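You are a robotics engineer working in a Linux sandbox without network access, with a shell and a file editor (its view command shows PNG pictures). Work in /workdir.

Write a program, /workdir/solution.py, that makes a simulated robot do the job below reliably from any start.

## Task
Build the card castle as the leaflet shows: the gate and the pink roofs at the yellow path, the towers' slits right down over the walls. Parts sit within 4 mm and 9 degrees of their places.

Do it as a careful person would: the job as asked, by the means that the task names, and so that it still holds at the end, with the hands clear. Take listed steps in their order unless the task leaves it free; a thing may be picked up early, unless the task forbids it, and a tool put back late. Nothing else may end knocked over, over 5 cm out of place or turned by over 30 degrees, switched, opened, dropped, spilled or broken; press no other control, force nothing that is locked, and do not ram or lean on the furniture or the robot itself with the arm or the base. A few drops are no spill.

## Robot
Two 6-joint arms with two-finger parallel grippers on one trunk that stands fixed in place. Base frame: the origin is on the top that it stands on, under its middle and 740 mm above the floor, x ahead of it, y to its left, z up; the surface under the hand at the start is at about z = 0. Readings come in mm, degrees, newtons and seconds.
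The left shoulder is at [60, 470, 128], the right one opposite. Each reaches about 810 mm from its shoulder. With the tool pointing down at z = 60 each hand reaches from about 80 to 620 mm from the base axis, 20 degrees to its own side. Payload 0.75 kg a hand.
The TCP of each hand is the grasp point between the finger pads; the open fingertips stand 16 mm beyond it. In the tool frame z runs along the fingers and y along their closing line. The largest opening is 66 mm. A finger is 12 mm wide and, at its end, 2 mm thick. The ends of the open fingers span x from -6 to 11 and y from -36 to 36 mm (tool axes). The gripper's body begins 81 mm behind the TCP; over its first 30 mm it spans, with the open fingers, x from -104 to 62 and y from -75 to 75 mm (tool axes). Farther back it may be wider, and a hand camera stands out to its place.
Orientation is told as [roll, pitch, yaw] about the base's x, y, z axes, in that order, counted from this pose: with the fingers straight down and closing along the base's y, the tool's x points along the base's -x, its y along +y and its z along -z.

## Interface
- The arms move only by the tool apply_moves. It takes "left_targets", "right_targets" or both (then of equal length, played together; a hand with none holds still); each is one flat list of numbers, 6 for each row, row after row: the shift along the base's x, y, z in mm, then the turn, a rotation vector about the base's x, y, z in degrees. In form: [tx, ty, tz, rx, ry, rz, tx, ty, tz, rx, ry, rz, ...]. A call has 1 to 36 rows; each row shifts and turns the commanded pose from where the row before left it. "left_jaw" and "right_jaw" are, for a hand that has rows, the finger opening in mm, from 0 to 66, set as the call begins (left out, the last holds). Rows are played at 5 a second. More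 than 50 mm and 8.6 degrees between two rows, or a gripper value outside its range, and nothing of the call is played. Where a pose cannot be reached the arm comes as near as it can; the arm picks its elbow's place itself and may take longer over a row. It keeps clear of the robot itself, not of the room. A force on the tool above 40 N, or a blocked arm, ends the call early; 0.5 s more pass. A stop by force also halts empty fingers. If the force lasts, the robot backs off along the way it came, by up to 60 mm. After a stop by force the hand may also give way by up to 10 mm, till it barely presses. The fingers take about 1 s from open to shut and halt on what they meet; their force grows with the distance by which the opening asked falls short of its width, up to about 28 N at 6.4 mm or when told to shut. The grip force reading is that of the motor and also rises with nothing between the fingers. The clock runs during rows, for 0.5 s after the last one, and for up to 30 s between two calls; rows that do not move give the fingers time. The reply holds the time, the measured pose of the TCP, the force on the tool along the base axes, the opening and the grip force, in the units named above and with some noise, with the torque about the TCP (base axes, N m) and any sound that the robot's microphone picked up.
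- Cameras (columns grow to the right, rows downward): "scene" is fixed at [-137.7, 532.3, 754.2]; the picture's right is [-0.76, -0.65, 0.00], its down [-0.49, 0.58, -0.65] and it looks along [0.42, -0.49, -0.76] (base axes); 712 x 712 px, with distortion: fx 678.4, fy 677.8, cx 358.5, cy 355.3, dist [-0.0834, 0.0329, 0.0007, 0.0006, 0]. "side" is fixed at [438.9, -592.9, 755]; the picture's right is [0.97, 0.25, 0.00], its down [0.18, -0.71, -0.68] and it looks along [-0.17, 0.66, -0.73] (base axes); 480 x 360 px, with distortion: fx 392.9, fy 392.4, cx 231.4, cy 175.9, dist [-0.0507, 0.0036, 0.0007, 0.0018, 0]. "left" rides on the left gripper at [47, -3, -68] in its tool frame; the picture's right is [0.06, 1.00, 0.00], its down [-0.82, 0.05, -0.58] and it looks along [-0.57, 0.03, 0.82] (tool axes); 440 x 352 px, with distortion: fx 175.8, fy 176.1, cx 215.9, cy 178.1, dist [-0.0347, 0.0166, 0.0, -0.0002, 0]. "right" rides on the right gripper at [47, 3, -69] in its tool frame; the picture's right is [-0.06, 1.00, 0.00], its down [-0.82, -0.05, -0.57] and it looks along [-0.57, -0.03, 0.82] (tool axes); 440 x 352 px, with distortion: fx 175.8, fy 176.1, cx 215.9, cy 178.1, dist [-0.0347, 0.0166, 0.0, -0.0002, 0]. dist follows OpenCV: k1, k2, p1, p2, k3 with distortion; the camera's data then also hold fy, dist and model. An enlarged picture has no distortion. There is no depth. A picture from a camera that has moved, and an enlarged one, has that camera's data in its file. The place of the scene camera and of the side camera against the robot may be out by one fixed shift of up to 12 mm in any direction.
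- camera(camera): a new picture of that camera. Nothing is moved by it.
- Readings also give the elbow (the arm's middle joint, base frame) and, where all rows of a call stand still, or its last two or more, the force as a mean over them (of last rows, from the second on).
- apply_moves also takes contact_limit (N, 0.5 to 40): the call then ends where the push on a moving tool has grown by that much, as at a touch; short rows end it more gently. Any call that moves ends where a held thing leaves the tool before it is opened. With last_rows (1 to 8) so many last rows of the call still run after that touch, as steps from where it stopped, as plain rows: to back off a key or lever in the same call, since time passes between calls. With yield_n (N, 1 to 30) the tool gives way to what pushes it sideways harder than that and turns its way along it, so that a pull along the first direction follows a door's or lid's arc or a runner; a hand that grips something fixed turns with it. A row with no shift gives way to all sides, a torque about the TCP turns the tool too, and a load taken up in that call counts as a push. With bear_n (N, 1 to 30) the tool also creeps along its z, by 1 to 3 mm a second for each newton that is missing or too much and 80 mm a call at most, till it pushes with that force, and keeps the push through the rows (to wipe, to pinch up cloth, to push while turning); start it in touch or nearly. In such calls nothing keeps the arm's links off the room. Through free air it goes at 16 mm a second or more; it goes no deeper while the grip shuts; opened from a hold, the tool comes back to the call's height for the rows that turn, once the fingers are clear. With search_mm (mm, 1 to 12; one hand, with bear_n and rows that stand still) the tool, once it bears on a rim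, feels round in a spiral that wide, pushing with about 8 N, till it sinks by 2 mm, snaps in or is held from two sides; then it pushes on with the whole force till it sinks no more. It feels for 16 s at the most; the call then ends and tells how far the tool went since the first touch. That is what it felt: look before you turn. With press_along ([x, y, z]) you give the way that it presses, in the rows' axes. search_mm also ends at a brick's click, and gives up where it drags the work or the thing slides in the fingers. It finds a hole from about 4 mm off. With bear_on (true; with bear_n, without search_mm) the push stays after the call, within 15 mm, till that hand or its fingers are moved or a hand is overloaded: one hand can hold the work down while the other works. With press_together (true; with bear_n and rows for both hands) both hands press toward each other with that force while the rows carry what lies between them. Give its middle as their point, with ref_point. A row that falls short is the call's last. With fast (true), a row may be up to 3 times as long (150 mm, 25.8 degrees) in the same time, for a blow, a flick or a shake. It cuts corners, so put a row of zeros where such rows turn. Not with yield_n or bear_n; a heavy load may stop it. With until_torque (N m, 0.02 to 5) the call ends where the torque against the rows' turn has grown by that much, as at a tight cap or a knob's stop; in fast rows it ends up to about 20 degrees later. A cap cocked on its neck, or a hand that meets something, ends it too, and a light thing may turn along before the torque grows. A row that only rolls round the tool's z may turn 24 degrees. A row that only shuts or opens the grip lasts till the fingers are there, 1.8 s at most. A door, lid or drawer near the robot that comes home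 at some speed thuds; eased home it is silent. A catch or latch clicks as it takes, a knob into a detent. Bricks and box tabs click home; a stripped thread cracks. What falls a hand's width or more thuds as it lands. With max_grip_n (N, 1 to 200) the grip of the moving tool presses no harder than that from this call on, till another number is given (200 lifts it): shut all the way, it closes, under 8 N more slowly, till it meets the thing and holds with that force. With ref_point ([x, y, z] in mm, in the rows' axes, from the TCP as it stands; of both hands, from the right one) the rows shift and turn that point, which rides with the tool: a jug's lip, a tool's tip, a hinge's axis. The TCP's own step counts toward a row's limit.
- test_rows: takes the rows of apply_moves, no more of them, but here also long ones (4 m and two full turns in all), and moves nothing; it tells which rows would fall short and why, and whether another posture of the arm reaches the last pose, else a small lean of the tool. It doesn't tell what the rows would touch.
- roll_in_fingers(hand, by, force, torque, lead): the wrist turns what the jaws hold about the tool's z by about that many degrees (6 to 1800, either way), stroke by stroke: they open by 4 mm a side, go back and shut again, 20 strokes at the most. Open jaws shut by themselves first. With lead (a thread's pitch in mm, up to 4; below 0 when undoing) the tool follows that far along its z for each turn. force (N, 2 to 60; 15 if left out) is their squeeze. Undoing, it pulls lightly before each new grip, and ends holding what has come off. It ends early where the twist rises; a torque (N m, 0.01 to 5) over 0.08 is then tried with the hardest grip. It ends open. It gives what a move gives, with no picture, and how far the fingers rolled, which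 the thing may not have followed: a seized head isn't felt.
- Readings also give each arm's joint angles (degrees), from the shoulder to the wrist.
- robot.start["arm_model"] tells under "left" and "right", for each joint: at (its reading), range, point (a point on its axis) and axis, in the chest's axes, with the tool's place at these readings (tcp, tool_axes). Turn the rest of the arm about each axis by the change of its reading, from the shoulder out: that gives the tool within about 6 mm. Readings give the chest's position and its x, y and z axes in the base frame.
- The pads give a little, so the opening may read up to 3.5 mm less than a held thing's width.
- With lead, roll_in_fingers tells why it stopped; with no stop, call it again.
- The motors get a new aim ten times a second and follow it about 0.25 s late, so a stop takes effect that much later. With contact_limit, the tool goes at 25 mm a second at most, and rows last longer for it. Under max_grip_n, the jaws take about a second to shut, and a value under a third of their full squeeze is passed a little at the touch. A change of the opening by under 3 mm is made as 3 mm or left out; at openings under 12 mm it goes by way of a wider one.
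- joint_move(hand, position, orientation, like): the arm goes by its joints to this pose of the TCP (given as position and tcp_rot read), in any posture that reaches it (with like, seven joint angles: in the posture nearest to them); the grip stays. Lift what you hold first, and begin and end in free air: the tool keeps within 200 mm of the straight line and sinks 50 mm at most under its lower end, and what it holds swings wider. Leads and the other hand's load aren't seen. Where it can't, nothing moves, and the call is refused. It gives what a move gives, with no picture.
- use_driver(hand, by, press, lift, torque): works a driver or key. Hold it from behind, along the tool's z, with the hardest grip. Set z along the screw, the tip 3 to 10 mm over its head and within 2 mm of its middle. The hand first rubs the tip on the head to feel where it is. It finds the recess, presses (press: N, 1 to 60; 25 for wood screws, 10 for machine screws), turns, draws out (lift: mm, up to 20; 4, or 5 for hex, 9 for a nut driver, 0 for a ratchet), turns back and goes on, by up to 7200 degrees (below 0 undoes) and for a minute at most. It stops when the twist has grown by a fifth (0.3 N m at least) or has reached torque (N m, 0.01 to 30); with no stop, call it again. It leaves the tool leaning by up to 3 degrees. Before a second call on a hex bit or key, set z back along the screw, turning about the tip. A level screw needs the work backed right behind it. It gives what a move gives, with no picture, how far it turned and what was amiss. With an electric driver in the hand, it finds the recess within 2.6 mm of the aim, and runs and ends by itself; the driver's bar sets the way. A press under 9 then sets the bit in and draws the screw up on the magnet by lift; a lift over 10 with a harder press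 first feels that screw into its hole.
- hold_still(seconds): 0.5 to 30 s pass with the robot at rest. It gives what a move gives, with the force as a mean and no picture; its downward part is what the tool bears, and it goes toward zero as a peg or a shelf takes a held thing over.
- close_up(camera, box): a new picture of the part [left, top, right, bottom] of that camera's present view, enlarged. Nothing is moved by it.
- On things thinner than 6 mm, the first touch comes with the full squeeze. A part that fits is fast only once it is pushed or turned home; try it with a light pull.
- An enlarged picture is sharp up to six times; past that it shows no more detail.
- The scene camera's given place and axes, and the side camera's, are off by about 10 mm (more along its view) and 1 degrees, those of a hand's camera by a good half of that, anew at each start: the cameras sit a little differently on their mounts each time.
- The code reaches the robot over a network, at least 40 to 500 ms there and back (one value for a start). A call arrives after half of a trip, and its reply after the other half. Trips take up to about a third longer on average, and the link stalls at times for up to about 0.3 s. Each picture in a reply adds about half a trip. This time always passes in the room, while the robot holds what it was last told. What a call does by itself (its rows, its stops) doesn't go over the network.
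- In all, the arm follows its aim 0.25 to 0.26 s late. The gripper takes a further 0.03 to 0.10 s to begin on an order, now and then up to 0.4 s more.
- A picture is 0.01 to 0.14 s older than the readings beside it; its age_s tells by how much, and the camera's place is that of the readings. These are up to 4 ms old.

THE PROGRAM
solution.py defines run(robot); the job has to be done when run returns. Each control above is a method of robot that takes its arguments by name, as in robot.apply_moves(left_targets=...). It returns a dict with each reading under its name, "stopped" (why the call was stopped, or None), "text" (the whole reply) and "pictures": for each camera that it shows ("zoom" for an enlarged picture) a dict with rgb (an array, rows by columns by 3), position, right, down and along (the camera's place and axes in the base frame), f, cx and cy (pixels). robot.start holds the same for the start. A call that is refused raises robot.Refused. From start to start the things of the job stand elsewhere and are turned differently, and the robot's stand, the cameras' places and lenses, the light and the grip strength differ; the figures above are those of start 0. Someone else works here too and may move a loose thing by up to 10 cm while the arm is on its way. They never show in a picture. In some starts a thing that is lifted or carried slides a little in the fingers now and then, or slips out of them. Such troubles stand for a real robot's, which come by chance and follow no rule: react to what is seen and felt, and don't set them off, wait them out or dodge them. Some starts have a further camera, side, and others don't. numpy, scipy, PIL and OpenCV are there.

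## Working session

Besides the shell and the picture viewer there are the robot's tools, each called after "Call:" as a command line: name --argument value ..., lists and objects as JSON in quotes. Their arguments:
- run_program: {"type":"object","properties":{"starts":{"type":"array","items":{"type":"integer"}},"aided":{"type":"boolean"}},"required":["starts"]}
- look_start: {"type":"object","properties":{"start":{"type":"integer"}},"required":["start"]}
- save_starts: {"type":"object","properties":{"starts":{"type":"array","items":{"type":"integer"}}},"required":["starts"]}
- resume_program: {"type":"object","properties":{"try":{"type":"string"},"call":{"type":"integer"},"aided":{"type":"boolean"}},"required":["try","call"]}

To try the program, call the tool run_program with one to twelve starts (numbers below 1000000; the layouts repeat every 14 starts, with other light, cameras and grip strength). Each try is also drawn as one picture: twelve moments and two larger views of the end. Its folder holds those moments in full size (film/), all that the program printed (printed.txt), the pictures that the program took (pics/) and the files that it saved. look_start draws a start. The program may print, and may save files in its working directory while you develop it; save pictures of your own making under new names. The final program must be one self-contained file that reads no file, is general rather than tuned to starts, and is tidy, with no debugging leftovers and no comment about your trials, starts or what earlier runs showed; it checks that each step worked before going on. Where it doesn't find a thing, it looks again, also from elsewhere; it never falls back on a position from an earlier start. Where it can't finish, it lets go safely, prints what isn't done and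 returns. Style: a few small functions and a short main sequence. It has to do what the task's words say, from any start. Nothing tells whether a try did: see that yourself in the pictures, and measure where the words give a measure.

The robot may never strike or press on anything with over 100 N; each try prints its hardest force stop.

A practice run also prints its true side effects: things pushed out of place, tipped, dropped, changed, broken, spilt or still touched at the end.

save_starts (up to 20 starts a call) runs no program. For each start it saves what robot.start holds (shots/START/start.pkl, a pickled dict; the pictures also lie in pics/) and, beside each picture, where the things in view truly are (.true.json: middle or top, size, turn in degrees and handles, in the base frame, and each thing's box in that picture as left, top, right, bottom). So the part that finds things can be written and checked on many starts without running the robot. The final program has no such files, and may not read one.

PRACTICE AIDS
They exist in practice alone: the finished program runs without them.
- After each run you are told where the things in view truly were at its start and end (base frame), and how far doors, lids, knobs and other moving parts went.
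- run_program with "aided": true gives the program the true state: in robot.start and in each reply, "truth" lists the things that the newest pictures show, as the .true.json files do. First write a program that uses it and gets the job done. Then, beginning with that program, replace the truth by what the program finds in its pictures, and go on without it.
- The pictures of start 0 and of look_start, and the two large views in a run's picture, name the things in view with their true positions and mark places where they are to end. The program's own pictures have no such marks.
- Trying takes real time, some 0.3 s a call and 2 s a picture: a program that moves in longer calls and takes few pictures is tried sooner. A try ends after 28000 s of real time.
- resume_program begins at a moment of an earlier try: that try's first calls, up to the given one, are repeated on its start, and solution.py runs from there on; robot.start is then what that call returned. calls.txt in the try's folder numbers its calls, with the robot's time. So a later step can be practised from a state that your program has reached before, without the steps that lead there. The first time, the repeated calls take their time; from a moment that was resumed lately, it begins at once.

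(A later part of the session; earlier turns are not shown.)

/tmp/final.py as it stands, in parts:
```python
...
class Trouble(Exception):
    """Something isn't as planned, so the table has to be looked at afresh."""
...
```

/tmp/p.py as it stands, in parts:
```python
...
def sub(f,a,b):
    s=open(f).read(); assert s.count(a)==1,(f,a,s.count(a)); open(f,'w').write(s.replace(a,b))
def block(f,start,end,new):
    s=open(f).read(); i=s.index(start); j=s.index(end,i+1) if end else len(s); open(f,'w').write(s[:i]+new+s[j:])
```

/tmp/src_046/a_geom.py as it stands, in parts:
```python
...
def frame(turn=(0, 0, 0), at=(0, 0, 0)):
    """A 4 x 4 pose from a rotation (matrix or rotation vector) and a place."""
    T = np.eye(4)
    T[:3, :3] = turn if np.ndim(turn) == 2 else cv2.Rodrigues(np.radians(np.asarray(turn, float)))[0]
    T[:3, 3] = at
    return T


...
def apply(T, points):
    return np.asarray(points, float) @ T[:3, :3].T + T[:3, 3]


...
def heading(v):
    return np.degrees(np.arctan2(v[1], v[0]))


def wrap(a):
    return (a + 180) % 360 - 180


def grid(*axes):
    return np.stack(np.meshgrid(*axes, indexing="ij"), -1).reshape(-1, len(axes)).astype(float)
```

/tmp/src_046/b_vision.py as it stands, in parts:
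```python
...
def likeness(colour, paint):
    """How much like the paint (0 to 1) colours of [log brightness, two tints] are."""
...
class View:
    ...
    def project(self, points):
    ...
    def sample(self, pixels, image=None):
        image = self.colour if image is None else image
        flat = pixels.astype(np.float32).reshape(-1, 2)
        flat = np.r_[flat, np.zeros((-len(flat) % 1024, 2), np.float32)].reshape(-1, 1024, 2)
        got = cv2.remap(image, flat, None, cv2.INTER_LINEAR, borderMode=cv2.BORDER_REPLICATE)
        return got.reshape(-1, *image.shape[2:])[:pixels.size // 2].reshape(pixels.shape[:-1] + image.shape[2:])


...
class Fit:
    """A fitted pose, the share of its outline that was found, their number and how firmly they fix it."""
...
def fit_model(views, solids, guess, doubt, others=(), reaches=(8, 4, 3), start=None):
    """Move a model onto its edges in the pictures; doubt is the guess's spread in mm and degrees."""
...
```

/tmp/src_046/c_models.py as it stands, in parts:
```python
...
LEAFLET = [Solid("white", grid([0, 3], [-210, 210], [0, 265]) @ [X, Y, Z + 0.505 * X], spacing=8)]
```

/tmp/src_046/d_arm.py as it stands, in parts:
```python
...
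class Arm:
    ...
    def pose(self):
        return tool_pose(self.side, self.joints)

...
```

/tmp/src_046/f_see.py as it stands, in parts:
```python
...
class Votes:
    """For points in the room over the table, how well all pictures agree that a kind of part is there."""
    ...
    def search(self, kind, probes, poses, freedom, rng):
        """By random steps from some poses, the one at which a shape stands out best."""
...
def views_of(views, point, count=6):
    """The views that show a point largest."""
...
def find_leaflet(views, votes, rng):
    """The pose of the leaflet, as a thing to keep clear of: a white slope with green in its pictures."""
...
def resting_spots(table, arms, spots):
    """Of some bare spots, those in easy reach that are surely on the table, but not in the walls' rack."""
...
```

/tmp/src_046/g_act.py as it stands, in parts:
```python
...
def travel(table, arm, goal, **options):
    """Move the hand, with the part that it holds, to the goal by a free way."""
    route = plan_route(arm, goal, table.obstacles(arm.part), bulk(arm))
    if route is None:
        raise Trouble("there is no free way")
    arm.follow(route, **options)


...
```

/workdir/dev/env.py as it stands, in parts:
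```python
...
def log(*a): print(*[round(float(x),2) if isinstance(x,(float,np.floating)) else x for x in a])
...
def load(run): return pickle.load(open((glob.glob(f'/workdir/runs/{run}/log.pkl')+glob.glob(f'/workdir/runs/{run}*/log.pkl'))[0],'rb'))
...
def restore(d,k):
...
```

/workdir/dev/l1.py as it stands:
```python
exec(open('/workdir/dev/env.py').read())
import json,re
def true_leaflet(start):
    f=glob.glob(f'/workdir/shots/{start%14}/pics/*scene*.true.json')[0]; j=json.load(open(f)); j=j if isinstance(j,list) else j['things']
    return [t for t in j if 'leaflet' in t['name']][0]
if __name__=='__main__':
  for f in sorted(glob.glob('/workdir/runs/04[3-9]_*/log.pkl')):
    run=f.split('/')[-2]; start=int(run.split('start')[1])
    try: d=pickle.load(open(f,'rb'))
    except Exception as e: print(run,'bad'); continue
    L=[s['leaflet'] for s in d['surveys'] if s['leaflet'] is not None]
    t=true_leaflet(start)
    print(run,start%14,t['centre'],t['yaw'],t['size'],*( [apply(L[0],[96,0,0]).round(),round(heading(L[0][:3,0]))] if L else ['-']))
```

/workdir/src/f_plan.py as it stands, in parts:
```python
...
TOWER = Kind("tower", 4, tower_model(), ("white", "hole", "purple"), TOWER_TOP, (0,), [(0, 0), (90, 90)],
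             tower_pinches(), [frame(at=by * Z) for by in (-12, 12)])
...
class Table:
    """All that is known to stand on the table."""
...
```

```bash
cd /workdir; python3 - <<'E'
s=open('dev/l1.py').read()
s=s.replace("""    f=glob.glob(f'/workdir/shots/{start%14}/pics/*scene*.true.json')[0]; j=json.load(open(f)); j=j if isinstance(j,list) else j['things']
    return [t for t in j if 'leaflet' in t['name']][0]""","""    for f in glob.glob(f'/workdir/shots/{start%14}/pics/*.true.json'):
        j=json.load(open(f)); j=j if isinstance(j,list) else j['things']
        for t in j:
            if 'leaflet' in t['name']: return t
    return dict(centre=[0,0,0],yaw=0,size=0)""").replace("04[3-9]_","0[34][0-9]_").replace("print(run,start%14,t['centre'],t['yaw'],t['size'],*( [apply(L[0],[96,0,0]).round(),round(heading(L[0][:3,0]))] if L else ['-']))","e=apply(L[0],[96,0,0])-t['centre'] if L else np.zeros(3); print(run,start%14,t['centre'][:2],t['yaw'],e[:2].round(),round(wrap(heading(L[0][:3,0])-90-t['yaw'])) if L else '-')")
open('dev/l1.py','w').write(s)
E
OMP_NUM_THREADS=1 python3 dev/l1.py
```

```text
031_start10 10 [461.0, -93.0] -96.0 [-3. -6.] 0
031_start11 11 [0, 0] 0 [421. -82.] -86
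031_start12 12 [432.0, 4.0] -105.0 [0. 0.] -
031_start2 2 [438.0, -56.0] -83.0 [5. 4.] 0
031_start5 5 [470.0, -90.0] -85.0 [1. 3.] 0
031_start7 7 [0, 0] 0 [-203.  152.] 87
032_start0 0 [0, 0] 0 [0. 0.] -
032_start1 1 [443.0, -105.0] -94.0 [0. 0.] -
032_start11 11 [0, 0] 0 [420. -82.] -86
032_start13 13 [509.0, -66.0] -84.0 [0. 0.] -
032_start2 2 [438.0, -56.0] -83.0 [6. 4.] 0
032_start7 7 [0, 0] 0 [-206.   66.] 88
032_start8 8 [0, 0] 0 [0. 0.] -
032_start9 9 [0, 0] 0 [500. -88.] -77
033_start11 11 [0, 0] 0 [0. 0.] -
034_start10 10 [461.0, -93.0] -96.0 [-3. -6.] 0
034_start11 11 [0, 0] 0 [421. -82.] -86
034_start12 12 [432.0, 4.0] -105.0 [0. 0.] -
034_start17 3 [443.0, -65.0] -90.0 [0. 0.] -
034_start3 3 [443.0, -65.0] -90.0 [7. 1.] 0
034_start4 4 [0, 0] 0 [0. 0.] -
034_start5 5 [470.0, -90.0] -85.0 [1. 3.] 0
034_start6 6 [0, 0] 0 [0. 0.] -
035_start11 11 [0, 0] 0 [0. 0.] -
037_start11 11 [0, 0] 0 [0. 0.] -
038_start11 11 [0, 0] 0 [0. 0.] -
039_start10 10 [461.0, -93.0] -96.0 [-3. -6.] 0
039_start11 11 [0, 0] 0 [421. -82.] -86
039_start24 10 [461.0, -93.0] -96.0 [-4. -6.] 0
039_start25 11 [0, 0] 0 [421. -83.] -86
040_start11 11 [0, 0] 0 [420. -82.] -86
040_start16 2 [438.0, -56.0] -83.0 [5. 4.] 0
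040_start21 7 [0, 0] 0 [0. 0.] -
040_start24 10 [461.0, -93.0] -96.0 [0. 0.] -
040_start25 11 [0, 0] 0 [421. -83.] -86
040_start39 11 [0, 0] 0 [0. 0.] -
041_start1 1 [443.0, -105.0] -94.0 [-4.  1.] 0
041_start10 10 [461.0, -93.0] -96.0 [-3. -6.] 0
041_start11 11 [0, 0] 0 [421. -82.] -86
041_start3 3 [443.0, -65.0] -90.0 [8. 1.] 0
041_start6 6 [0, 0] 0 [0. 0.] -
041_start7 7 [0, 0] 0 [-206.   66.] 88
042_start0 0 [0, 0] 0 [-171.  108.] 93
042_start2 2 [438.0, -56.0] -83.0 [5. 4.] 0
042_start3 3 [443.0, -65.0] -90.0 [8. 1.] 0
042_start4 4 [0, 0] 0 [503.  -2.] -81
042_start8 8 [0, 0] 0 [ 486. -132.] -109
042_start9 9 [0, 0] 0 [500. -87.] -76
043_start12 12 [432.0, 4.0] -105.0 [-4. -1.] -1
043_start13 13 [509.0, -66.0] -84.0 [-0. -9.] -1
043_start18 4 [0, 0] 0 [503.  -2.] -81
043_start2 2 [438.0, -56.0] -83.0 [6. 4.] 0
043_start20 6 [0, 0] 0 [450.  50.] -78
043_start22 8 [0, 0] 0 [ 486. -131.] -108
043_start3 3 [443.0, -65.0] -90.0 [8. 2.] 0
043_start5 5 [470.0, -90.0] -85.0 [1. 4.] 0
045_start1 1 [443.0, -105.0] -94.0 [-4.  1.] 0
045_start10 10 [461.0, -93.0] -96.0 [-3. -6.] 0
045_start11 11 [0, 0] 0 [421. -82.] -86
045_start12 12 [432.0, 4.0] -105.0 [-3. -1.] -1
045_start20 6 [0, 0] 0 [450.  50.] -78
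045_start3 3 [443.0, -65.0] -90.0 [8. 1.] 0
045_start6 6 [0, 0] 0 [450.  50.] -78
045_start7 7 [0, 0] 0 [-203.  152.] 87
046_start101 3 [443.0, -65.0] -90.0 [0. 0.] -
046_start102 4 [0, 0] 0 [0. 0.] -
046_start103 5 [470.0, -90.0] -85.0 [0. 0.] -
046_start104 6 [0, 0] 0 [0. 0.] -
046_start106 8 [0, 0] 0 [0. 0.] -
046_start107 9 [0, 0] 0 [0. 0.] -
046_start109 11 [0, 0] 0 [421. -82.] -86
046_start110 12 [432.0, 4.0] -105.0 [0. 0.] -
047_start112 0 [0, 0] 0 [0. 0.] -
047_start113 1 [443.0, -105.0] -94.0 [-29.   3.] -22
047_start114 2 [438.0, -56.0] -83.0 [6. 4.] 0
047_start117 5 [470.0, -90.0] -85.0 [0. 0.] -
047_start119 7 [0, 0] 0 [0. 0.] -
047_start122 10 [461.0, -93.0] -96.0 [-3. -5.] 0
047_start124 12 [432.0, 4.0] -105.0 [-2. -2.] -1
047_start125 13 [509.0, -66.0] -84.0 [0. 0.] -
```

```bash
cd /workdir; cat src/b_vision.py; sed -n 143,272p src/f_see.py; du -sh runs; ls runs/*/log.pkl | wc -l
```

```text
# ---------------------------------------------------------------- pictures and colours

# Each paint is a stretch in the plane of log(red / green), log(blue / green), with a spread.
PAINTS = {
    "green": ((-0.25, -0.17), (-0.42, -0.32), 0.08),
    "wood": ((0.13, -0.20), (0.28, -0.48), 0.08),
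    "yellow": ((0.14, -0.55), (0.25, -1.00), 0.08),
    "white": ((0.03, -0.01), (0.08, -0.08), 0.045),
    "rim": ((0.01, -0.02), (0.10, -0.06), 0.07),
    "table": ((0.00, 0.03), (-0.02, 0.08), 0.03),
    "lilac": ((0.13, 0.04), (0.13, 0.15), 0.05),
    "pale": ((0.04, 0.04), (0.07, 0.15), 0.035),
    "grey": ((-0.03, -0.06), (0.04, 0.12), 0.07),
    "purple": ((0.15, 0.38), (0.42, 0.90), 0.10),
    "pink": ((0.50, 0.26), (0.95, 0.48), 0.11),
    "blue": ((-0.38, 0.22), (-0.75, 0.38), 0.11),
    "hole": ((0.05, -0.10), (0.30, -0.50), 0.12),
    "black": ((0.00, 0.00), (0.03, 0.00), 0.12),
}
NAMES = list(PAINTS)


def likeness(colour, paint):
    """How much like the paint (0 to 1) colours of [log brightness, two tints] are."""
    start, end, spread = PAINTS[paint]
    way = np.subtract(end, start, dtype=np.float32)
    off = colour[..., 1:] - np.float32(start)
    off = off - np.clip(off @ way / (way @ way), 0, 1)[..., None] * way
    light = colour[..., 0]
    glare = np.clip((light - 5.2) / 0.25, 0, 1)  # it washes tints out
    fitting = np.clip((4.45 - light if paint in ("hole", "black") else light - 3.6) / 0.4, 0, 1)
    fitting = fitting * {"table": 1 - glare, "pale": glare}.get(paint, 1)
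    spread = spread + 0.04 * glare * (paint not in ("lilac", "pale"))
    return np.exp(-(off ** 2).sum(-1) / (2 * spread ** 2)) * fitting


class View:
    """A picture, its lens, and the camera's pose."""

    def __init__(self, picture, pose=None, cast=(0, 0)):
        rgb = cv2.GaussianBlur(picture["rgb"].astype(np.float32), (0, 0), 0.6) + 8
        log = np.log(rgb)
        self.colour = np.dstack([np.log(rgb.mean(2)), log[..., 0] - log[..., 1] - cast[0],
                                 log[..., 2] - log[..., 1] - cast[1]]).astype(np.float32)
        self.size = np.array(rgb.shape[1::-1])
        self.focal = np.array([picture["f"], picture.get("fy", picture["f"])])
        self.centre = np.array([picture["cx"], picture["cy"]])
        self.dist = np.array(picture.get("dist", np.zeros(5)), float)
        axes = np.array([picture["right"], picture["down"], picture["along"]]).T
        self.pose = frame(Rotation.from_matrix(axes).as_matrix(), picture["position"]) if pose is None else pose
        self.hand = []
        self.picture = picture  # dev

    @property
    def eye(self):
        return self.pose[:3, 3]

    def move(self, change):
        self.pose, self.hand = change @ self.pose, [(solids, change @ pose) for solids, pose in self.hand]

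    def project(self, points):
        local = (points - self.eye) @ self.pose[:3, :3]
        flat = np.clip(local[..., :2] / np.maximum(local[..., 2:], 1e-3), -2, 2)
        x, y = flat[..., 0], flat[..., 1]
        k1, k2, p1, p2, _ = self.dist
        rr = x * x + y * y
        swell = 1 + rr * (k1 + rr * k2)
        bent = np.stack([x * swell + 2 * p1 * x * y + p2 * (rr + 2 * x * x),
                         y * swell + 2 * p2 * x * y + p1 * (rr + 2 * y * y)], -1)
        return bent * self.focal + self.centre

    def rays(self, pixels):
        flat = ((pixels - self.centre) / self.focal).reshape(-1, 1, 2)
        flat = cv2.undistortPoints(flat, np.eye(3), self.dist).reshape(-1, 2)
        return unit(np.c_[flat, np.ones(len(flat))] @ self.pose[:3, :3].T)

    def holds(self, pixels, margin=2):
        return ((pixels > margin) & (pixels < self.size - 1 - margin)).all(-1)

    def sample(self, pixels, image=None):
        image = self.colour if image is None else image
        flat = pixels.astype(np.float32).reshape(-1, 2)
        flat = np.r_[flat, np.zeros((-len(flat) % 1024, 2), np.float32)].reshape(-1, 1024, 2)
        got = cv2.remap(image, flat, None, cv2.INTER_LINEAR, borderMode=cv2.BORDER_REPLICATE)
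        return got.reshape(-1, *image.shape[2:])[:pixels.size // 2].reshape(pixels.shape[:-1] + image.shape[2:])


# ---------------------------------------------------------------- models made of convex solids

class Solid:
    """The convex hull of some corners in one paint, with points strung along its edges."""

    def __init__(self, paint, corners, traced=True, spacing=3.0):
        corners = np.asarray(corners, float)
        hull = ConvexHull(corners)
        self.paint, self.corners = NAMES.index(paint), corners[hull.vertices]
        self.planes = np.unique(hull.equations.round(5), axis=0)
        self.middle = self.corners.mean(0)
        self.radius = np.linalg.norm(self.corners - self.middle, axis=1).max()
        edges = []
        for face, others in enumerate(hull.neighbors if traced else []):
            for k, other in enumerate(others):
                normals = hull.equations[[face, other], :3]
                if face < other and normals[0] @ normals[1] < 0.99999:
                    a, b = corners[np.delete(hull.simplices[face], k)]
                    length = np.linalg.norm(b - a)
                    count = int(np.ceil(length / spacing)) if length > 0.6 else 0
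                    edges += [[a + (b - a) * (i + 0.5) / count, (b - a) / length, *normals] for i in range(count)]
        self.edges = np.array(edges).reshape(-1, 4, 3)

    def depth(self, eye, rays):
        """How far each ray from the eye runs before it enters the solid."""
        slope = rays @ self.planes[:, :3].T
        cross = -(self.planes[:, :3] @ eye + self.planes[:, 3]) / np.where(slope == 0, 1e-12, slope)
        enter = np.where(slope < 0, cross, 0).max(1)
        return np.where(enter < np.where(slope >= 0, cross, np.inf).min(1), enter, np.inf)


def outside(planes, points):
    """About how far points lie outside a convex shape; below zero inside it."""
    return (points @ planes[:, :3].T + planes[:, 3]).max(-1)


def cast_rays(scene, eye, rays):
    """The solid that each ray meets first in a scene of (solids, pose): its number and its paint."""
    nearest, number, paint = np.full(len(rays), np.inf), np.full(len(rays), -1), np.full(len(rays), -1)
    count = 0
    for solids, pose in scene:
        local_eye, local_rays = (eye - pose[:3, 3]) @ pose[:3, :3], rays @ pose[:3, :3]
        middles = np.array([solid.middle for solid in solids]) - local_eye
        spare = (middles ** 2).sum(1) - [solid.radius ** 2 for solid in solids]
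        passing = (middles @ local_rays.T) ** 2 > spare[:, None]
        for k in np.flatnonzero(passing.any(1)):
            near = np.flatnonzero(passing[k])
            depth = solids[k].depth(local_eye, local_rays[near])
            hit = near[depth < nearest[near]]
            nearest[hit], number[hit], paint[hit] = depth[depth < nearest[near]], count + k, solids[k].paint
        count += len(solids)
    return number, paint


def outline(view, solids, pose, others=()):
    """The model's visible outline points: place, outward direction in the picture, paint inside and outside."""
    eye, rows, owners = apply(inv(pose), view.eye), [], []
    for number, solid in enumerate(solids):
        facing = np.einsum("ijk,ik->ij", solid.edges[:, 2:], eye - solid.edges[:, 0])
        rows.append(solid.edges[facing[:, 0] * facing[:, 1] < 0])
        owners += [number] * len(rows[-1])
    rows, owners = np.concatenate(rows), np.array(owners, int)
    points = apply(pose, rows[:, 0])
    pixels = view.project(points)
    along = unit(view.project(apply(pose, rows[:, 0] + 0.1 * rows[:, 1])) - pixels)
    out = along[:, ::-1] * [1, -1]
    bulge = view.project(apply(pose, rows[:, 0] + 0.1 * unit(rows[:, 2] + rows[:, 3]))) - pixels
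    out *= np.sign((bulge * out).sum(1))[:, None]
    keep = np.flatnonzero(view.holds(pixels, 4))
    keep = keep[np.unique((pixels[keep] // 2.5) @ [1, 1000], return_index=True)[1]]
    if not len(keep):
        return rows[keep, 0], out[keep], owners[keep], owners[keep]
    scene = [(solids, pose), *others, *view.hand]
    rays = view.rays(np.r_[pixels[keep] - 1.2 * out[keep], pixels[keep] + 1.5 * out[keep]])
    number, paint = (a.reshape(2, -1) for a in cast_rays(scene, view.eye, rays))
    seen = (number[0] == owners[keep]) & (paint[0] != paint[1]) & (paint[1] != NAMES.index("black"))
    return rows[keep[seen], 0], out[keep[seen]], paint[0, seen], paint[1, seen]


def edge_offsets(view, pixels, out, inside, outside, reach):
    """Across each outline point, the best few colour steps: their offsets in pixels and their merits."""
    steps = np.arange(-reach - 3, reach + 3.1, 0.5)
    lines = pixels[:, None] + steps[None, :, None] * out[:, None]
    side = (out[:, ::-1] * [1, -1])[:, None]
    colour = sum(view.sample(lines + k * side) for k in (-1, 0, 1)) / 3
    own, next_to = np.zeros(colour.shape[:2]), np.full(colour.shape[:2], 1.0)
    for paint in set(inside) | set(outside[outside >= 0]):
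        for like, lines_of in ((own, inside == paint), (next_to, outside == paint)):
            like[lines_of] = likeness(colour[lines_of], NAMES[paint])
            if NAMES[paint] == "lilac":  # strong light bleaches it, and green light off the base turns it grey
                like[lines_of] = np.max([like[lines_of], likeness(colour[lines_of], "pale"),
                                         0.55 * likeness(colour[lines_of], "grey")], axis=0)
            if NAMES[paint] == "hole":  # light may fall into it
                light = colour[lines_of, :, 0]
                like[lines_of] = np.maximum(like[lines_of], np.clip(2 * (light.max(1)[:, None] - light) - 0.2, 0, 0.7))
    linear = np.exp(colour[..., :1] + np.dstack([colour[..., 1], 0 * colour[..., 1], colour[..., 2]])
                    - colour[..., 1:].sum(-1, keepdims=True) / 3)
    rise = np.linalg.norm(linear[:, 7:-5] - linear[:, 5:-7], axis=-1)
    step = np.linalg.norm((colour[:, 9:-3] - colour[:, 3:-9]) * [1, 2.5, 2.5], axis=-1)
    before, after = np.maximum(own[:, :-12], own[:, 2:-10]), np.minimum(own[:, 12:], own[:, 10:-2])
    beyond = np.maximum(next_to[:, 12:], next_to[:, 10:-2])
    merit = np.clip(step / 0.3 - 0.15, 0, 1) * before * (1 - 0.75 * after) * (0.4 + 0.6 * beyond)
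    merit *= view.holds(lines[:, 6:-6], 1)
    low, top, high = rise[:, :-2], rise[:, 1:-1], rise[:, 2:]
    merit = merit[:, 1:-1] * ((top >= low) & (top > high))
    place = steps[7:-7] + 0.25 * np.clip((high - low) / np.maximum(2 * top - low - high, 1e-6), -1, 1)
    best = np.argsort(-merit, axis=1)[:, :3]
    return np.take_along_axis(place, best, 1), np.take_along_axis(merit, best, 1)


class Fit:
    """A fitted pose, the share of its outline that was found, their number and how firmly they fix it."""

    def __init__(self, pose, share=0.0, count=0, firmness=np.zeros((6, 6))):
        self.pose, self.share, self.count, self.firmness = pose, share, count, firmness

    def merit(self):
        return self.count * self.share


def pixel_rates(view, points, out, origin):
    """How far outline points move outward in the picture for each mm and degree that the model moves."""
    moved = view.project(points[:, None] + 0.01 * np.eye(3)) - view.project(points)[:, None]
    shift = np.einsum("ijk,ik->ij", moved, out) / 0.01
    return np.c_[shift, np.radians(np.cross(points - origin, shift))]


def fit_model(views, solids, guess, doubt, others=(), reaches=(8, 4, 3), start=None):
    """Move a model onto its edges in the pictures; doubt is the guess's spread in mm and degrees."""
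    prior = np.diag(1 / np.square(doubt, dtype=float)) if np.ndim(doubt) == 1 else doubt
    pose, result = guess if start is None else start, Fit(guess)
    for reach in reaches:
        marks = []
        for view in views:
            points, out, inside, outside = outline(view, solids, pose, others)
            if len(points):
                pixels = view.project(apply(pose, points))
                offsets, merits = edge_offsets(view, pixels, out, inside, outside, reach)
                marks.append((view, points, out, offsets + (pixels * out).sum(1)[:, None], merits))
        if not marks:
            return Fit(guess)
        merits = np.concatenate([m[4] for m in marks])
        for width in np.geomspace(reach * 0.7, max(0.6, reach * 0.2), 6):
            misses = np.concatenate([found - (view.project(apply(pose, points)) * out).sum(1)[:, None]
                                     for view, points, out, found, _ in marks])
            rates = np.concatenate([pixel_rates(view, apply(pose, points), out, pose[:3, 3])
                                    for view, points, out, _, _ in marks])
            weights = merits / (1 + (misses / width) ** 2) ** 2
            best = np.arange(len(misses)), weights.argmax(1)
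            trust = weights[best] * 0.3 / max(1, width) ** 2
            firmness = rates.T @ (rates * trust[:, None])
            pull = rates.T @ (trust * misses[best]) + prior @ gap(pose, guess)
            pose = nudged(pose, np.linalg.solve(firmness + prior, pull))
        good = (np.abs(misses[best]) < 1.2) & (merits[best] > 0.15)
        result = Fit(pose, good.mean(), good.sum(), firmness)
    return result
        seen = (first == 0) & view.holds(pixels) & (facing > 0.3)
        light = view.sample(pixels)[..., 0] * seen
        dark = np.ma.array(np.sort(light, axis=1)[:, -4:-3] - light, mask=~seen)
        dark = np.clip((dark - np.ma.median(dark, axis=0)).filled(0), 0, 0.6)
        dark = np.max([0.8 * np.roll(dark, 1, 0), dark, 0.8 * np.roll(dark, -1, 0)], axis=0)
        weight = seen * (seen.sum(1, keepdims=True) > 11) * np.minimum(facing / 0.3 - 1, 1)
        fresh += (dark - 0.2) * weight * (1 if view.close else 0.5)
    both = np.array([tower.darkness + 0 * fresh, fresh])
    choices = {(step, way): np.roll(both, -step - (way < 0), 1)[:, ::way, ::way]
               for step in range(len(turns)) for way in (1, -1)}
    scores = {key: maps[:, marks].sum() for key, maps in choices.items()}
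    step, way = max(scores, key=scores.get)
    rival = max(score for (s, w), score in scores.items() if w != way or abs(wrap(3 * (s - step))) > 20)
    tower.sure, (old, fresh) = scores[step, way] > rival + 6, choices[step, way]
    fine = max(range(-8, 9), key=lambda k: np.roll(np.maximum(fresh, 0) + 0.15 * old, -k, 0)[marks].sum())
    log("slits", scores[step, way], rival, step, way, fine)
    tower.darkness = old + np.roll(fresh, -fine, 0)
    over = np.eye(4) if way > 0 else frame(180 * X, TOWER_TOP * Z)
    tower.pose = tower.pose @ frame(3 * step * Z) @ over @ frame(3 * fine * Z)


def search_fit(table, views, solids, part, doubt):
    """Fit a part from its rough pose and, till that is convincing, from poses in which it would look much the same."""
    def merit(fit):
        return fit.merit() * (0.5 if overlaps(table, Part(part.kind, fit.pose), part) else 1)

    scenery, changes = table.scenery(but=part), part.kind.lookalikes
    reaches = (16, 8, 4) if views and views[0].close else (10, 6, 4)
    best = fit_model(views, solids, part.pose, doubt, scenery, reaches)
    for change in changes if best.share > 0.2 and (best.share < 0.75 or part.kind is WALL) else []:
        if doubt[3] > 3 or change[2, 3] == 0:
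            best = max(best, fit_model(views, solids, best.pose @ change, doubt, scenery, reaches[1:]), key=merit)
    for change in changes[table.rng.choice(len(changes), 20)]:
        if doubt[3] > 3 and 0.3 < best.share < 0.75:
            start = nudged(best.pose @ change, table.rng.normal(0, doubt / 2))
            best = max(best, fit_model(views, solids, start, doubt, scenery, reaches), key=merit)
    return best


def confirm(table, views, part, doubt):
    """Correct a part's pose from pictures; the fit."""
    kind, scenery, rough = part.kind, table.scenery(but=part), TUBE if part.kind is TOWER else part.kind.solids
    fit = search_fit(table, views, rough, part, doubt)
    for view in views:
        if view.close:  # it shows more than the arm knows of its own pose
            view.move(fit.pose @ inv(fit_model([view], rough, fit.pose, [2, 2, 2, 0.5, 0.5, 0.5], scenery).pose))
    part.pose = fit.pose
    if fit.share > 0.25 and kind is TOWER:
        find_slits(table, views, part)
    fit = fit_model(views, kind.solids, part.pose, doubt, scenery, (6, 4, 3))
    part.pose = fit.pose
    return fit


def is_same(part, other):
    """Whether two parts of a kind are really one."""
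    across = np.abs(apply(inv(part.pose) @ other.pose, other.kind.coarse)[:, 1]).mean()
    apart = np.linalg.norm(part.middle - other.middle)
    return part.kind is other.kind and (apart < 50 and across < 6 if part.kind is WALL else apart < 15)


def overlaps(table, part, but=None):
    """Whether a part would reach into the table top, the base or another part."""
    points, others = apply(part.pose, part.kind.coarse), [other for other in table.parts if other is not but]
    hulls = [(other.kind.hull, other.pose, 11 if other.kind is TOWER else 5) for other in others]  # towers are hollow
    hulls.append((BASE[0].planes, table.base, 5))
    return (points[:, 2].min() < -7 or any(is_same(other, part) for other in others)
            or any((outside(hull, apply(inv(pose), points)) < -deep).mean() > 0.03 for hull, pose, deep in hulls))


def guesses_for(table, votes, kind):
    """Rough poses, one by one, at which a missing part may be: standing ones first, then those that lie anyhow."""
    share, rng, tried = votes.shares[kind], table.rng, []
    for name, places in table.work_left()[:1]:
        if table.spots is not None and name.replace("gate", "wall") == kind.name:
            yield from (table.base @ PLACES[place] @ lean for place in places for lean in kind.leans)
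    for upright, tries in ((True, 3 + kind.number), (False, 12)):
        votes.shares[kind] = share.copy()
        for _ in range(tries):
            for part in table.parts:
                if kind is WALL and part.racked and part not in tried:
                    tried.append(part)
                    yield from (part.pose @ frame(at=side * RACK_PITCH * Y) for side in (-1, 1))
                if part.kind is kind:
                    votes.erase(kind, part.pose, 15)
            freedom = [6, 6, 0, 0, 0, 10] if upright else [6, 6, 6, 10, 10, 10]
            pose = votes.search(kind, probes_of(kind, rng), votes.scattered(kind, upright, rng), freedom, rng)
            yield pose
            votes.erase(kind, pose, 0)
    for wall, side, tilt in itertools.product(table.of_kind(WALL) * (kind is WALL), (-1, 1), (15, 25, 38, 55)):
        if wall.tilt < 12:  # leaning against another wall
            yield wall.pose @ frame(side * tilt * X, side * (3 + 60 * np.sin(np.radians(tilt))) * Y)


def find_parts(table, views, votes, enough=0.58, phantoms=()):
    """Add the parts that the table lacks, as far as the pictures show them; those that need a closer look."""
    possible, doubtful = outside(BASE[0].planes, apply(inv(table.base), votes.cells)) > 4, []
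    if table.leaflet is not None:
        cells = apply(inv(table.leaflet), votes.cells)
        possible &= (cells[..., 0] < 0.47 * cells[..., 2]) | (np.abs(cells[..., 1]) > 230)
    for kind in KINDS:
        votes.shares[kind] *= possible
        for pose in guesses_for(table, votes, kind) if len(table.of_kind(kind)) < kind.number else []:
            part = Part(kind, pose)
            if any(is_same(other, part) for other in table.parts):
                continue
            doubt = [10, 10, 1, 1.5, 1.5, 15] if kind is WALL and part.tilt < 10 else [10, 10, 10, 15, 15, 15]
            fit = confirm(table, views_of(views, part.middle), part, np.array(doubt))
            good = (fit.share > (0.48 if part.racked else enough) and fit.count > 60 and not overlaps(table, part)
                    and not any(np.linalg.norm(gap(other.pose, part.pose)) < 7 for other in phantoms))
            log("  found" if good else "  not", kind.name, part.middle.round(), round(part.tilt), 0, fit.share, fit.count)
            if good:
                table.parts.append(part)
                if kind is TOWER or fit.share < (0.6 if part.racked else 0.7) or part.tilt > 30 or table.is_on_base(part):
                    doubtful.append(part)
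                if len(table.of_kind(kind)) == kind.number:
                    break
    return doubtful


def door_darkness(table, views, wall):
    """By how much the wall's faces are darker where a gate has its door than to the sides of that."""
    points, lights = apply(wall.pose, grid([-30, -7, 7, 30], [0], [18, 22, 26])), []
    for view in views_of(views, wall.middle, 10):
        scene = [(WALL.solids, wall.pose), *table.scenery(but=wall)]
        number = cast_rays(scene, view.eye, unit(points - view.eye))[0].reshape(4, 3)
        light = view.sample(view.project(points))[:, 0].reshape(4, 3)
        if abs(unit(wall.middle - view.eye) @ wall.pose[:3, 1]) > 0.15:
            lights += list(([1, -1, -1, 1] @ light / 2)[np.isin(number, (0, 1)).all(0)])
    return np.median(lights) if lights else 0.0
21G	runs
147
```

```bash
cd /workdir; df -h . | tail -1; cat > dev/l2.py <<'E'
exec(open('/workdir/dev/l1.py').read().split("if __name__")[0])
TRUE={0:(-171,108,183),4:(503,-2,9),6:(450,50,12),7:(-206,66,178),8:(486,-132,-19),9:(500,-88,13),11:(421,-82,4)}
def tl(start):
    t=true_leaflet(start)
    return TRUE.get(start%14) or (t['centre'][0],t['centre'][1],t['yaw']+90)
def err(pose,start):
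    if pose is None: return None
    x,y,h=tl(start); e=apply(pose,[96,0,0])[:2]-[x,y]
    return e.round(),round(wrap(heading(pose[:3,0])-h))
def runs(pat,part=None):
    fs=sorted(glob.glob(f'/workdir/runs/{pat}/log.pkl'))
    for f in fs[part::2] if part is not None else fs:
        run=f.split('/')[-2]; start=int(run.split('start')[1])
        try: d=pickle.load(open(f,'rb')); tb,views,A,truth=restore(d,0)
        except Exception as e: continue
        yield run,start,tb,views
if __name__=='__main__':
    for run,start,tb,views in runs(sys.argv[1],int(sys.argv[2])):
        votes=Votes(views,[]); out=[]
        for seed in range(2):
            t=time.time(); L=find_leaflet(views,votes,np.random.default_rng(seed)); t=time.time()-t
            if L is None: out.append('NONE'); continue
            f=fit_model(views_of(views,L[:3,3],12),LEAFLET,L,[2,2,1,.5,.5,.5],reaches=(4,))
            e=err(L,start); out.append(f"{e[0]} {e[1]} sh {f.share:.2f} n {f.count}"+(' BAD' if np.abs(e[0]).max()>15 or abs(e[1])>3 else ''))
        print(run,start%14,*out,round(t,1),sep=' | ',flush=True)
E
export OMP_NUM_THREADS=1; (timeout 560 python3 dev/l2.py '04[2-7]_*' 0 > /tmp/l0.txt &  timeout 560 python3 dev/l2.py '04[2-7]_*' 1 > /tmp/l1.txt; wait); cat /tmp/l0.txt /tmp/l1.txt | sort -t'|' -k2 -n
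```

```text
/dev/vda        252G   23G   59G  28% /
042_start0 | 0 | [ 0. -0.] 0 sh 0.65 n 593 | [ 0. -0.] 0 sh 0.65 n 595 | 1.3
047_start112 | 0 | [ 0. -0.] 0 sh 0.69 n 564 | [ 0. -0.] 0 sh 0.68 n 562 | 1.1
045_start1 | 1 | [-4.  1.] 0 sh 0.73 n 663 | [-4.  1.] 0 sh 0.73 n 663 | 1.2
047_start113 | 1 | [-29.   3.] -22 sh 0.18 n 151 BAD | [-31.   3.] -21 sh 0.18 n 154 BAD | 1.2
042_start2 | 2 | [5. 4.] 0 sh 0.83 n 758 | [5. 4.] 0 sh 0.83 n 758 | 1.3
043_start2 | 2 | [6. 4.] 0 sh 0.84 n 766 | [6. 4.] 0 sh 0.84 n 763 | 1.2
047_start114 | 2 | [6. 4.] 0 sh 0.82 n 751 | [6. 4.] 1 sh 0.82 n 749 | 1.2
042_start3 | 3 | [8. 1.] 0 sh 0.80 n 725 | [8. 1.] 0 sh 0.80 n 725 | 1.3
043_start3 | 3 | [8. 2.] 0 sh 0.83 n 749 | [8. 2.] 0 sh 0.83 n 749 | 1.2
045_start3 | 3 | [8. 1.] 0 sh 0.81 n 728 | [8. 1.] 0 sh 0.80 n 725 | 1.2
046_start101 | 3 | [8. 1.] 0 sh 0.83 n 736 | [8. 1.] 0 sh 0.83 n 736 | 1.2
042_start4 | 4 | [-0. -0.] 0 sh 0.78 n 648 | [-0. -0.] 0 sh 0.78 n 651 | 1.3
043_start18 | 4 | [-0.  0.] 0 sh 0.74 n 622 | [-0.  0.] 0 sh 0.74 n 618 | 1.2
046_start102 | 4 | [ 0. -0.] 0 sh 0.74 n 622 | [ 0. -0.] 0 sh 0.73 n 620 | 1.3
043_start5 | 5 | [1. 4.] 0 sh 0.80 n 612 | [1. 4.] 0 sh 0.78 n 597 | 1.2
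046_start103 | 5 | [1. 3.] 0 sh 0.73 n 618 | [1. 3.] 0 sh 0.73 n 616 | 1.2
047_start117 | 5 | [1. 4.] 0 sh 0.79 n 598 | [1. 4.] 0 sh 0.79 n 599 | 1.3
043_start20 | 6 | [ 0. -0.] 0 sh 0.88 n 803 | [ 0. -0.] 0 sh 0.88 n 807 | 1.2
045_start20 | 6 | [-0.  0.] 0 sh 0.87 n 800 | [-0.  0.] 0 sh 0.86 n 794 | 1.2
045_start6 | 6 | [-0. -0.] 0 sh 0.86 n 767 | [-0. -0.] 0 sh 0.86 n 764 | 1.2
046_start104 | 6 | [-1. -1.] 0 sh 0.81 n 721 | [-1. -1.] 0 sh 0.80 n 718 | 1.2
045_start7 | 7 | [ 3. 86.] -1 sh 0.38 n 436 BAD | [ 3. 86.] -1 sh 0.38 n 435 BAD | 1.4
047_start119 | 7 | [ 1. 59.] -1 sh 0.44 n 485 BAD | [ 1. 70.] -1 sh 0.39 n 417 BAD | 1.2
042_start8 | 8 | [0. 0.] 0 sh 0.84 n 688 | [0. 0.] 0 sh 0.85 n 693 | 1.3
043_start22 | 8 | [0. 1.] 1 sh 0.87 n 693 | [0. 1.] 1 sh 0.87 n 696 | 1.2
046_start106 | 8 | [ 0. -0.] 1 sh 0.86 n 765 | [ 0. -0.] 1 sh 0.86 n 769 | 1.3
042_start9 | 9 | [-0.  1.] 1 sh 0.89 n 664 | [-0.  1.] 1 sh 0.90 n 666 | 1.2
046_start107 | 9 | [-1.  0.] 1 sh 0.80 n 624 | [-1.  0.] 1 sh 0.80 n 625 | 1.2
045_start10 | 10 | [-3. -6.] 0 sh 0.84 n 693 | [-3. -6.] 0 sh 0.84 n 693 | 1.2
047_start122 | 10 | [-3. -5.] 0 sh 0.86 n 724 | [-3. -5.] 0 sh 0.87 n 727 | 1.2
045_start11 | 11 | [0. 0.] 0 sh 0.90 n 719 | [0. 0.] 0 sh 0.89 n 717 | 1.2
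046_start109 | 11 | [-0. -0.] 0 sh 0.90 n 724 | [-0. -0.] 0 sh 0.90 n 725 | 1.2
043_start12 | 12 | [-4. -1.] -1 sh 0.77 n 735 | [-4. -1.] -1 sh 0.77 n 734 | 1.2
045_start12 | 12 | [-3. -1.] -1 sh 0.77 n 736 | [-3. -1.] -1 sh 0.77 n 741 | 1.2
046_start110 | 12 | [-2. -2.] -1 sh 0.83 n 744 | [-2. -2.] -1 sh 0.83 n 741 | 1.3
047_start124 | 12 | [-2. -2.] -1 sh 0.81 n 704 | [-3. -2.] -1 sh 0.80 n 690 | 1.1
043_start13 | 13 | [-0. -9.] -1 sh 0.83 n 710 | [-0. -9.] -1 sh 0.83 n 709 | 1.3
047_start125 | 13 | [-1. -9.] -1 sh 0.81 n 652 | [-1. -9.] -1 sh 0.81 n 652 | 1.2
```

```bash
cd /workdir; cp -r src /tmp/src_047; cat > /tmp/e.py <<'E'
exec(open('/tmp/p.py').read())
block('src/f_see.py','def find_leaflet(','def resting_spots(','''def find_leaflet(views, votes, rng):
    """The pose of the leaflet, as a thing to keep clear of: a white slope with green in its pictures."""
    inner = grid([16, 30], np.arange(-200, 201, 20), [12])
    outer = np.r_[grid([-8], np.arange(-200, 201, 20), [12]), grid(np.arange(16, 40, 4), [-226, 226], [12, 18])]

    def rough(turns):
        poses = np.array([frame(turn * Z) @ frame(at=[far, aside, 0]) for turn, far, aside in
                          grid(turns, np.arange(50, 480, 10), np.arange(-200, 201, 25))])
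        return votes.search(TOWER, (inner, outer, 0 * outer), poses, [5, 15, 0, 0, 0, 1.5], rng)

    def green(pose):
        near, points = views_of(views, pose[:3, 3], 12), apply(pose, Table.LEAFLET_CLOUD)
        return sum((likeness(view.sample(view.project(points)), "green") > 0.5)
                   @ view.sample(view.project(points), view.arm.clear) / len(near) for view in near)

    poses = [rough(ahead + turn + np.array([-3, 0, 3])) for ahead in (0, 180) for turn in range(-27, 28, 9)]
    poses, best = sorted((pose for pose in poses if green(pose) > 3), key=green, reverse=True), Fit(None)
    for aside, pose in itertools.product((0, -35, 35, -70, 70, -105, 105), poses):
        guess, near = pose @ frame(at=aside * Y), views_of(views, pose[:3, 3], 12)
        best = max(best, fit_model(near, LEAFLET, guess, [10, 20, 1, 0.5, 0.5, 4], reaches=(14, 8, 4)), key=Fit.merit)
        if best.share > 0.62:
            break
    return best.pose


''')
E
python3 /tmp/e.py; export OMP_NUM_THREADS=1; (timeout 560 python3 dev/l2.py '04[2-7]_*' 0 > /tmp/l0.txt &  timeout 560 python3 dev/l2.py '04[2-7]_*' 1 > /tmp/l1.txt; wait); cat /tmp/l0.txt /tmp/l1.txt | sort -t'|' -k2 -n
```

```text
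042_start0 | 0 | [-1.  1.] 0 sh 0.65 n 593 | [-1.  1.] 0 sh 0.65 n 593 | 2.8
047_start112 | 0 | [-1. -0.] 0 sh 0.69 n 563 | [-1. -0.] 0 sh 0.69 n 564 | 2.8
045_start1 | 1 | [-4.  1.] 0 sh 0.73 n 663 | [-4.  1.] 0 sh 0.73 n 662 | 3.1
047_start113 | 1 | [-5.  1.] 0 sh 0.69 n 601 | [-5.  1.] 0 sh 0.69 n 601 | 3.0
042_start2 | 2 | [6. 4.] 0 sh 0.82 n 755 | [6. 4.] 0 sh 0.83 n 757 | 2.8
043_start2 | 2 | [6. 4.] 0 sh 0.84 n 763 | [6. 4.] 0 sh 0.84 n 767 | 2.9
047_start114 | 2 | [6. 4.] 1 sh 0.82 n 750 | [6. 4.] 1 sh 0.82 n 748 | 3.0
042_start3 | 3 | [8. 1.] 0 sh 0.81 n 728 | [8. 1.] 0 sh 0.81 n 725 | 2.9
043_start3 | 3 | [8. 1.] 0 sh 0.81 n 725 | [8. 1.] 0 sh 0.81 n 727 | 3.7
045_start3 | 3 | [8. 1.] 0 sh 0.81 n 727 | [8. 1.] 0 sh 0.81 n 726 | 2.9
046_start101 | 3 | [8. 1.] 0 sh 0.83 n 736 | [8. 1.] 0 sh 0.83 n 736 | 2.9
042_start4 | 4 | [-1. -0.] 0 sh 0.78 n 649 | [-1. -0.] 0 sh 0.77 n 646 | 2.8
043_start18 | 4 | [0. 0.] 0 sh 0.77 n 640 | [0. 0.] 0 sh 0.75 n 627 | 2.8
046_start102 | 4 | [ 0. -1.] 0 sh 0.77 n 648 | [ 0. -0.] 0 sh 0.77 n 649 | 2.9
043_start5 | 5 | [1. 4.] 0 sh 0.79 n 605 | [1. 4.] 0 sh 0.79 n 604 | 3.0
046_start103 | 5 | [2. 3.] 0 sh 0.73 n 613 | [2. 3.] 0 sh 0.73 n 613 | 3.1
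047_start117 | 5 | [2. 4.] 0 sh 0.80 n 604 | [2. 4.] 0 sh 0.81 n 608 | 2.7
043_start20 | 6 | [ 0. -0.] 0 sh 0.88 n 803 | [0. 0.] 0 sh 0.87 n 799 | 3.0
045_start20 | 6 | [-1.  0.] 0 sh 0.81 n 753 | [0. 0.] 0 sh 0.87 n 803 | 3.1
045_start6 | 6 | [-1. -1.] 0 sh 0.79 n 702 | [ 0. -0.] 0 sh 0.86 n 761 | 2.9
046_start104 | 6 | [-1. -1.] 0 sh 0.81 n 724 | [-1. -1.] 0 sh 0.84 n 748 | 2.8
045_start7 | 7 | [-1.  1.] -1 sh 0.62 n 853 | [-1.  1.] -1 sh 0.62 n 850 | 7.3
047_start119 | 7 | [-2.  1.] 0 sh 0.71 n 844 | [-2.  1.] 0 sh 0.71 n 845 | 3.4
042_start8 | 8 | [0. 0.] 0 sh 0.84 n 690 | [0. 0.] 0 sh 0.84 n 689 | 3.0
043_start22 | 8 | [0. 1.] 1 sh 0.87 n 693 | [0. 1.] 1 sh 0.87 n 696 | 3.1
046_start106 | 8 | [ 0. -0.] 1 sh 0.86 n 765 | [ 0. -0.] 1 sh 0.86 n 767 | 3.0
042_start9 | 9 | [-0.  1.] 1 sh 0.89 n 662 | [-0.  1.] 1 sh 0.89 n 661 | 2.9
046_start107 | 9 | [-1.  0.] 1 sh 0.80 n 620 | [-1.  0.] 1 sh 0.80 n 620 | 2.9
045_start10 | 10 | [-3. -6.] 0 sh 0.84 n 695 | [-3. -6.] 0 sh 0.84 n 696 | 3.3
047_start122 | 10 | [-3. -5.] 0 sh 0.86 n 729 | [-3. -5.] 0 sh 0.86 n 724 | 2.9
045_start11 | 11 | [0. 0.] 0 sh 0.90 n 721 | [0. 0.] 0 sh 0.90 n 719 | 3.1
046_start109 | 11 | [-0. -0.] 0 sh 0.90 n 725 | [-0. -0.] 0 sh 0.90 n 726 | 3.2
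043_start12 | 12 | [-3. -1.] -1 sh 0.80 n 718 | [-3. -1.] -1 sh 0.80 n 722 | 2.8
045_start12 | 12 | [-3. -1.] 0 sh 0.78 n 748 | [-2. -1.] 0 sh 0.77 n 736 | 2.9
046_start110 | 12 | [-2. -2.] -1 sh 0.83 n 743 | [-2. -2.] -1 sh 0.83 n 743 | 3.0
047_start124 | 12 | [-3. -2.] -1 sh 0.82 n 704 | [-3. -2.] -1 sh 0.82 n 705 | 2.7
043_start13 | 13 | [-0. -9.] -1 sh 0.83 n 713 | [-0. -9.] -1 sh 0.83 n 713 | 2.8
047_start125 | 13 | [-1. -9.] -1 sh 0.81 n 654 | [-1. -9.] -1 sh 0.81 n 650 | 2.6
```

```bash
cd /workdir; cat > /tmp/e.py <<'E'
exec(open('/tmp/p.py').read())
sub('src/g_act.py','''    if route is None:
        raise Trouble("there is no free way")''','''    if route is None:
        table.mishaps.append(goal)
        raise Trouble("there is no free way")''')
E
python3 /tmp/e.py; cat dev/x6.py dev/mk.sh dev/lg.sh dev/final.py; python3 dev/final.py /tmp/final.py
```

```text
PATIENCE = 6
_run, TABLES = run, []
_ti = Table.__init__
def _init(s): _ti(s); TABLES.append(s)
Table.__init__ = _init


def run(robot):
    try:
        _run(Spy(robot))
    except BaseException:
        import traceback; log(traceback.format_exc()); print(traceback.format_exc())
    dump(shots=SHOTS, surveys=SURVEYS)
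#!/bin/bash
cd /workdir; cat src/*.py dev/hdr.py "$@" > solution.py; python3 -m py_compile solution.py && wc -l solution.py
#!/bin/bash
# short view of a run's log; NNN_startS or NNN
for r in "$@"; do for d in $( [ -d /workdir/runs/$r ] && echo /workdir/runs/$r || echo /workdir/runs/$r*); do echo "### $d"; grep -E "== move|!!|Error|File |${PAT:-zzzz}" $d/log.txt | cut -c1-${W:-150}; tail -1 $d/log.txt | cut -c1-100; done; done
import ast, glob, re, sys
src = "".join(open(f).read() for f in sorted(glob.glob("/workdir/src/*.py")))
lines = src.split("\n")
drop = set()
for node in ast.walk(ast.parse(src)):
    if isinstance(node, ast.Expr) and isinstance(node.value, ast.Call) and getattr(node.value.func, "id", "") == "log":
        drop |= set(range(node.lineno - 1, node.end_lineno))
out = "\n".join(l for k, l in enumerate(lines) if k not in drop and not l.rstrip().endswith("# dev"))
open(sys.argv[1] if len(sys.argv) > 1 else "/workdir/solution.py", "w").write(out)
tree = ast.parse(out)
print(len(out.split("\n")), "lines")
for k, l in enumerate(out.split("\n")):
    if len(l) > 120:
        print("long", k + 1, len(l), l.strip()[:70])
# names that are set but never read
loads = {n.id for n in ast.walk(tree) if isinstance(n, ast.Name) and isinstance(n.ctx, ast.Load)}
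attrs = {n.attr for n in ast.walk(tree) if isinstance(n, ast.Attribute) and isinstance(n.ctx, ast.Load)}
for n in ast.walk(tree):
    if isinstance(n, (ast.FunctionDef, ast.ClassDef)) and n.name not in loads | attrs and not n.name.startswith("__") and n.name != "run":
        print("unused def", n.name)
    if isinstance(n, ast.Attribute) and isinstance(n.ctx, ast.Store) and n.attr not in attrs:
        print("unused attr", n.attr)
    if isinstance(n, (ast.Import, ast.ImportFrom)):
        for a in n.names:
            if (a.asname or a.name) not in loads: print("unused import", a.name)
    if isinstance(n, ast.FunctionDef):
        L = {m.id for m in ast.walk(n) if isinstance(m, ast.Name) and isinstance(m.ctx, ast.Load)}
        S = {m.id for m in ast.walk(n) if isinstance(m, ast.Name) and isinstance(m.ctx, ast.Store)} | {a.arg for a in n.args.args}
        for s in S - L - {"_", "self"}: print("unused local", n.name, s)
for n in tree.body:
    if isinstance(n, ast.Assign):
        for m in ast.walk(n):
            if isinstance(m, ast.Name) and isinstance(m.ctx, ast.Store) and m.id not in loads and m.id != "_": print("unused const", m.id)
1931 lines
long 957 124 costs = np.where(picks[:, 2, 2] < -0.4, holds.costs + extra + (np.degr
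long 1190 122 salience *= np.abs(z - 7 - kind.top / 2) < 7 if upright else np.interp
long 1225 122 for some in (points, points[::-1] * [1, kind is not WALL, 1])]) for he
long 1399 122 if kind is TOWER or fit.share < (0.6 if part.racked else 0.7) or part.
long 1662 131 return (lens.holds(lens.project(points), 20) & ~hidden).mean() - np.li
long 1670 125 travel(table, arm, vantage(table, arm, hover, apply(spot, grid([-20, 1
```

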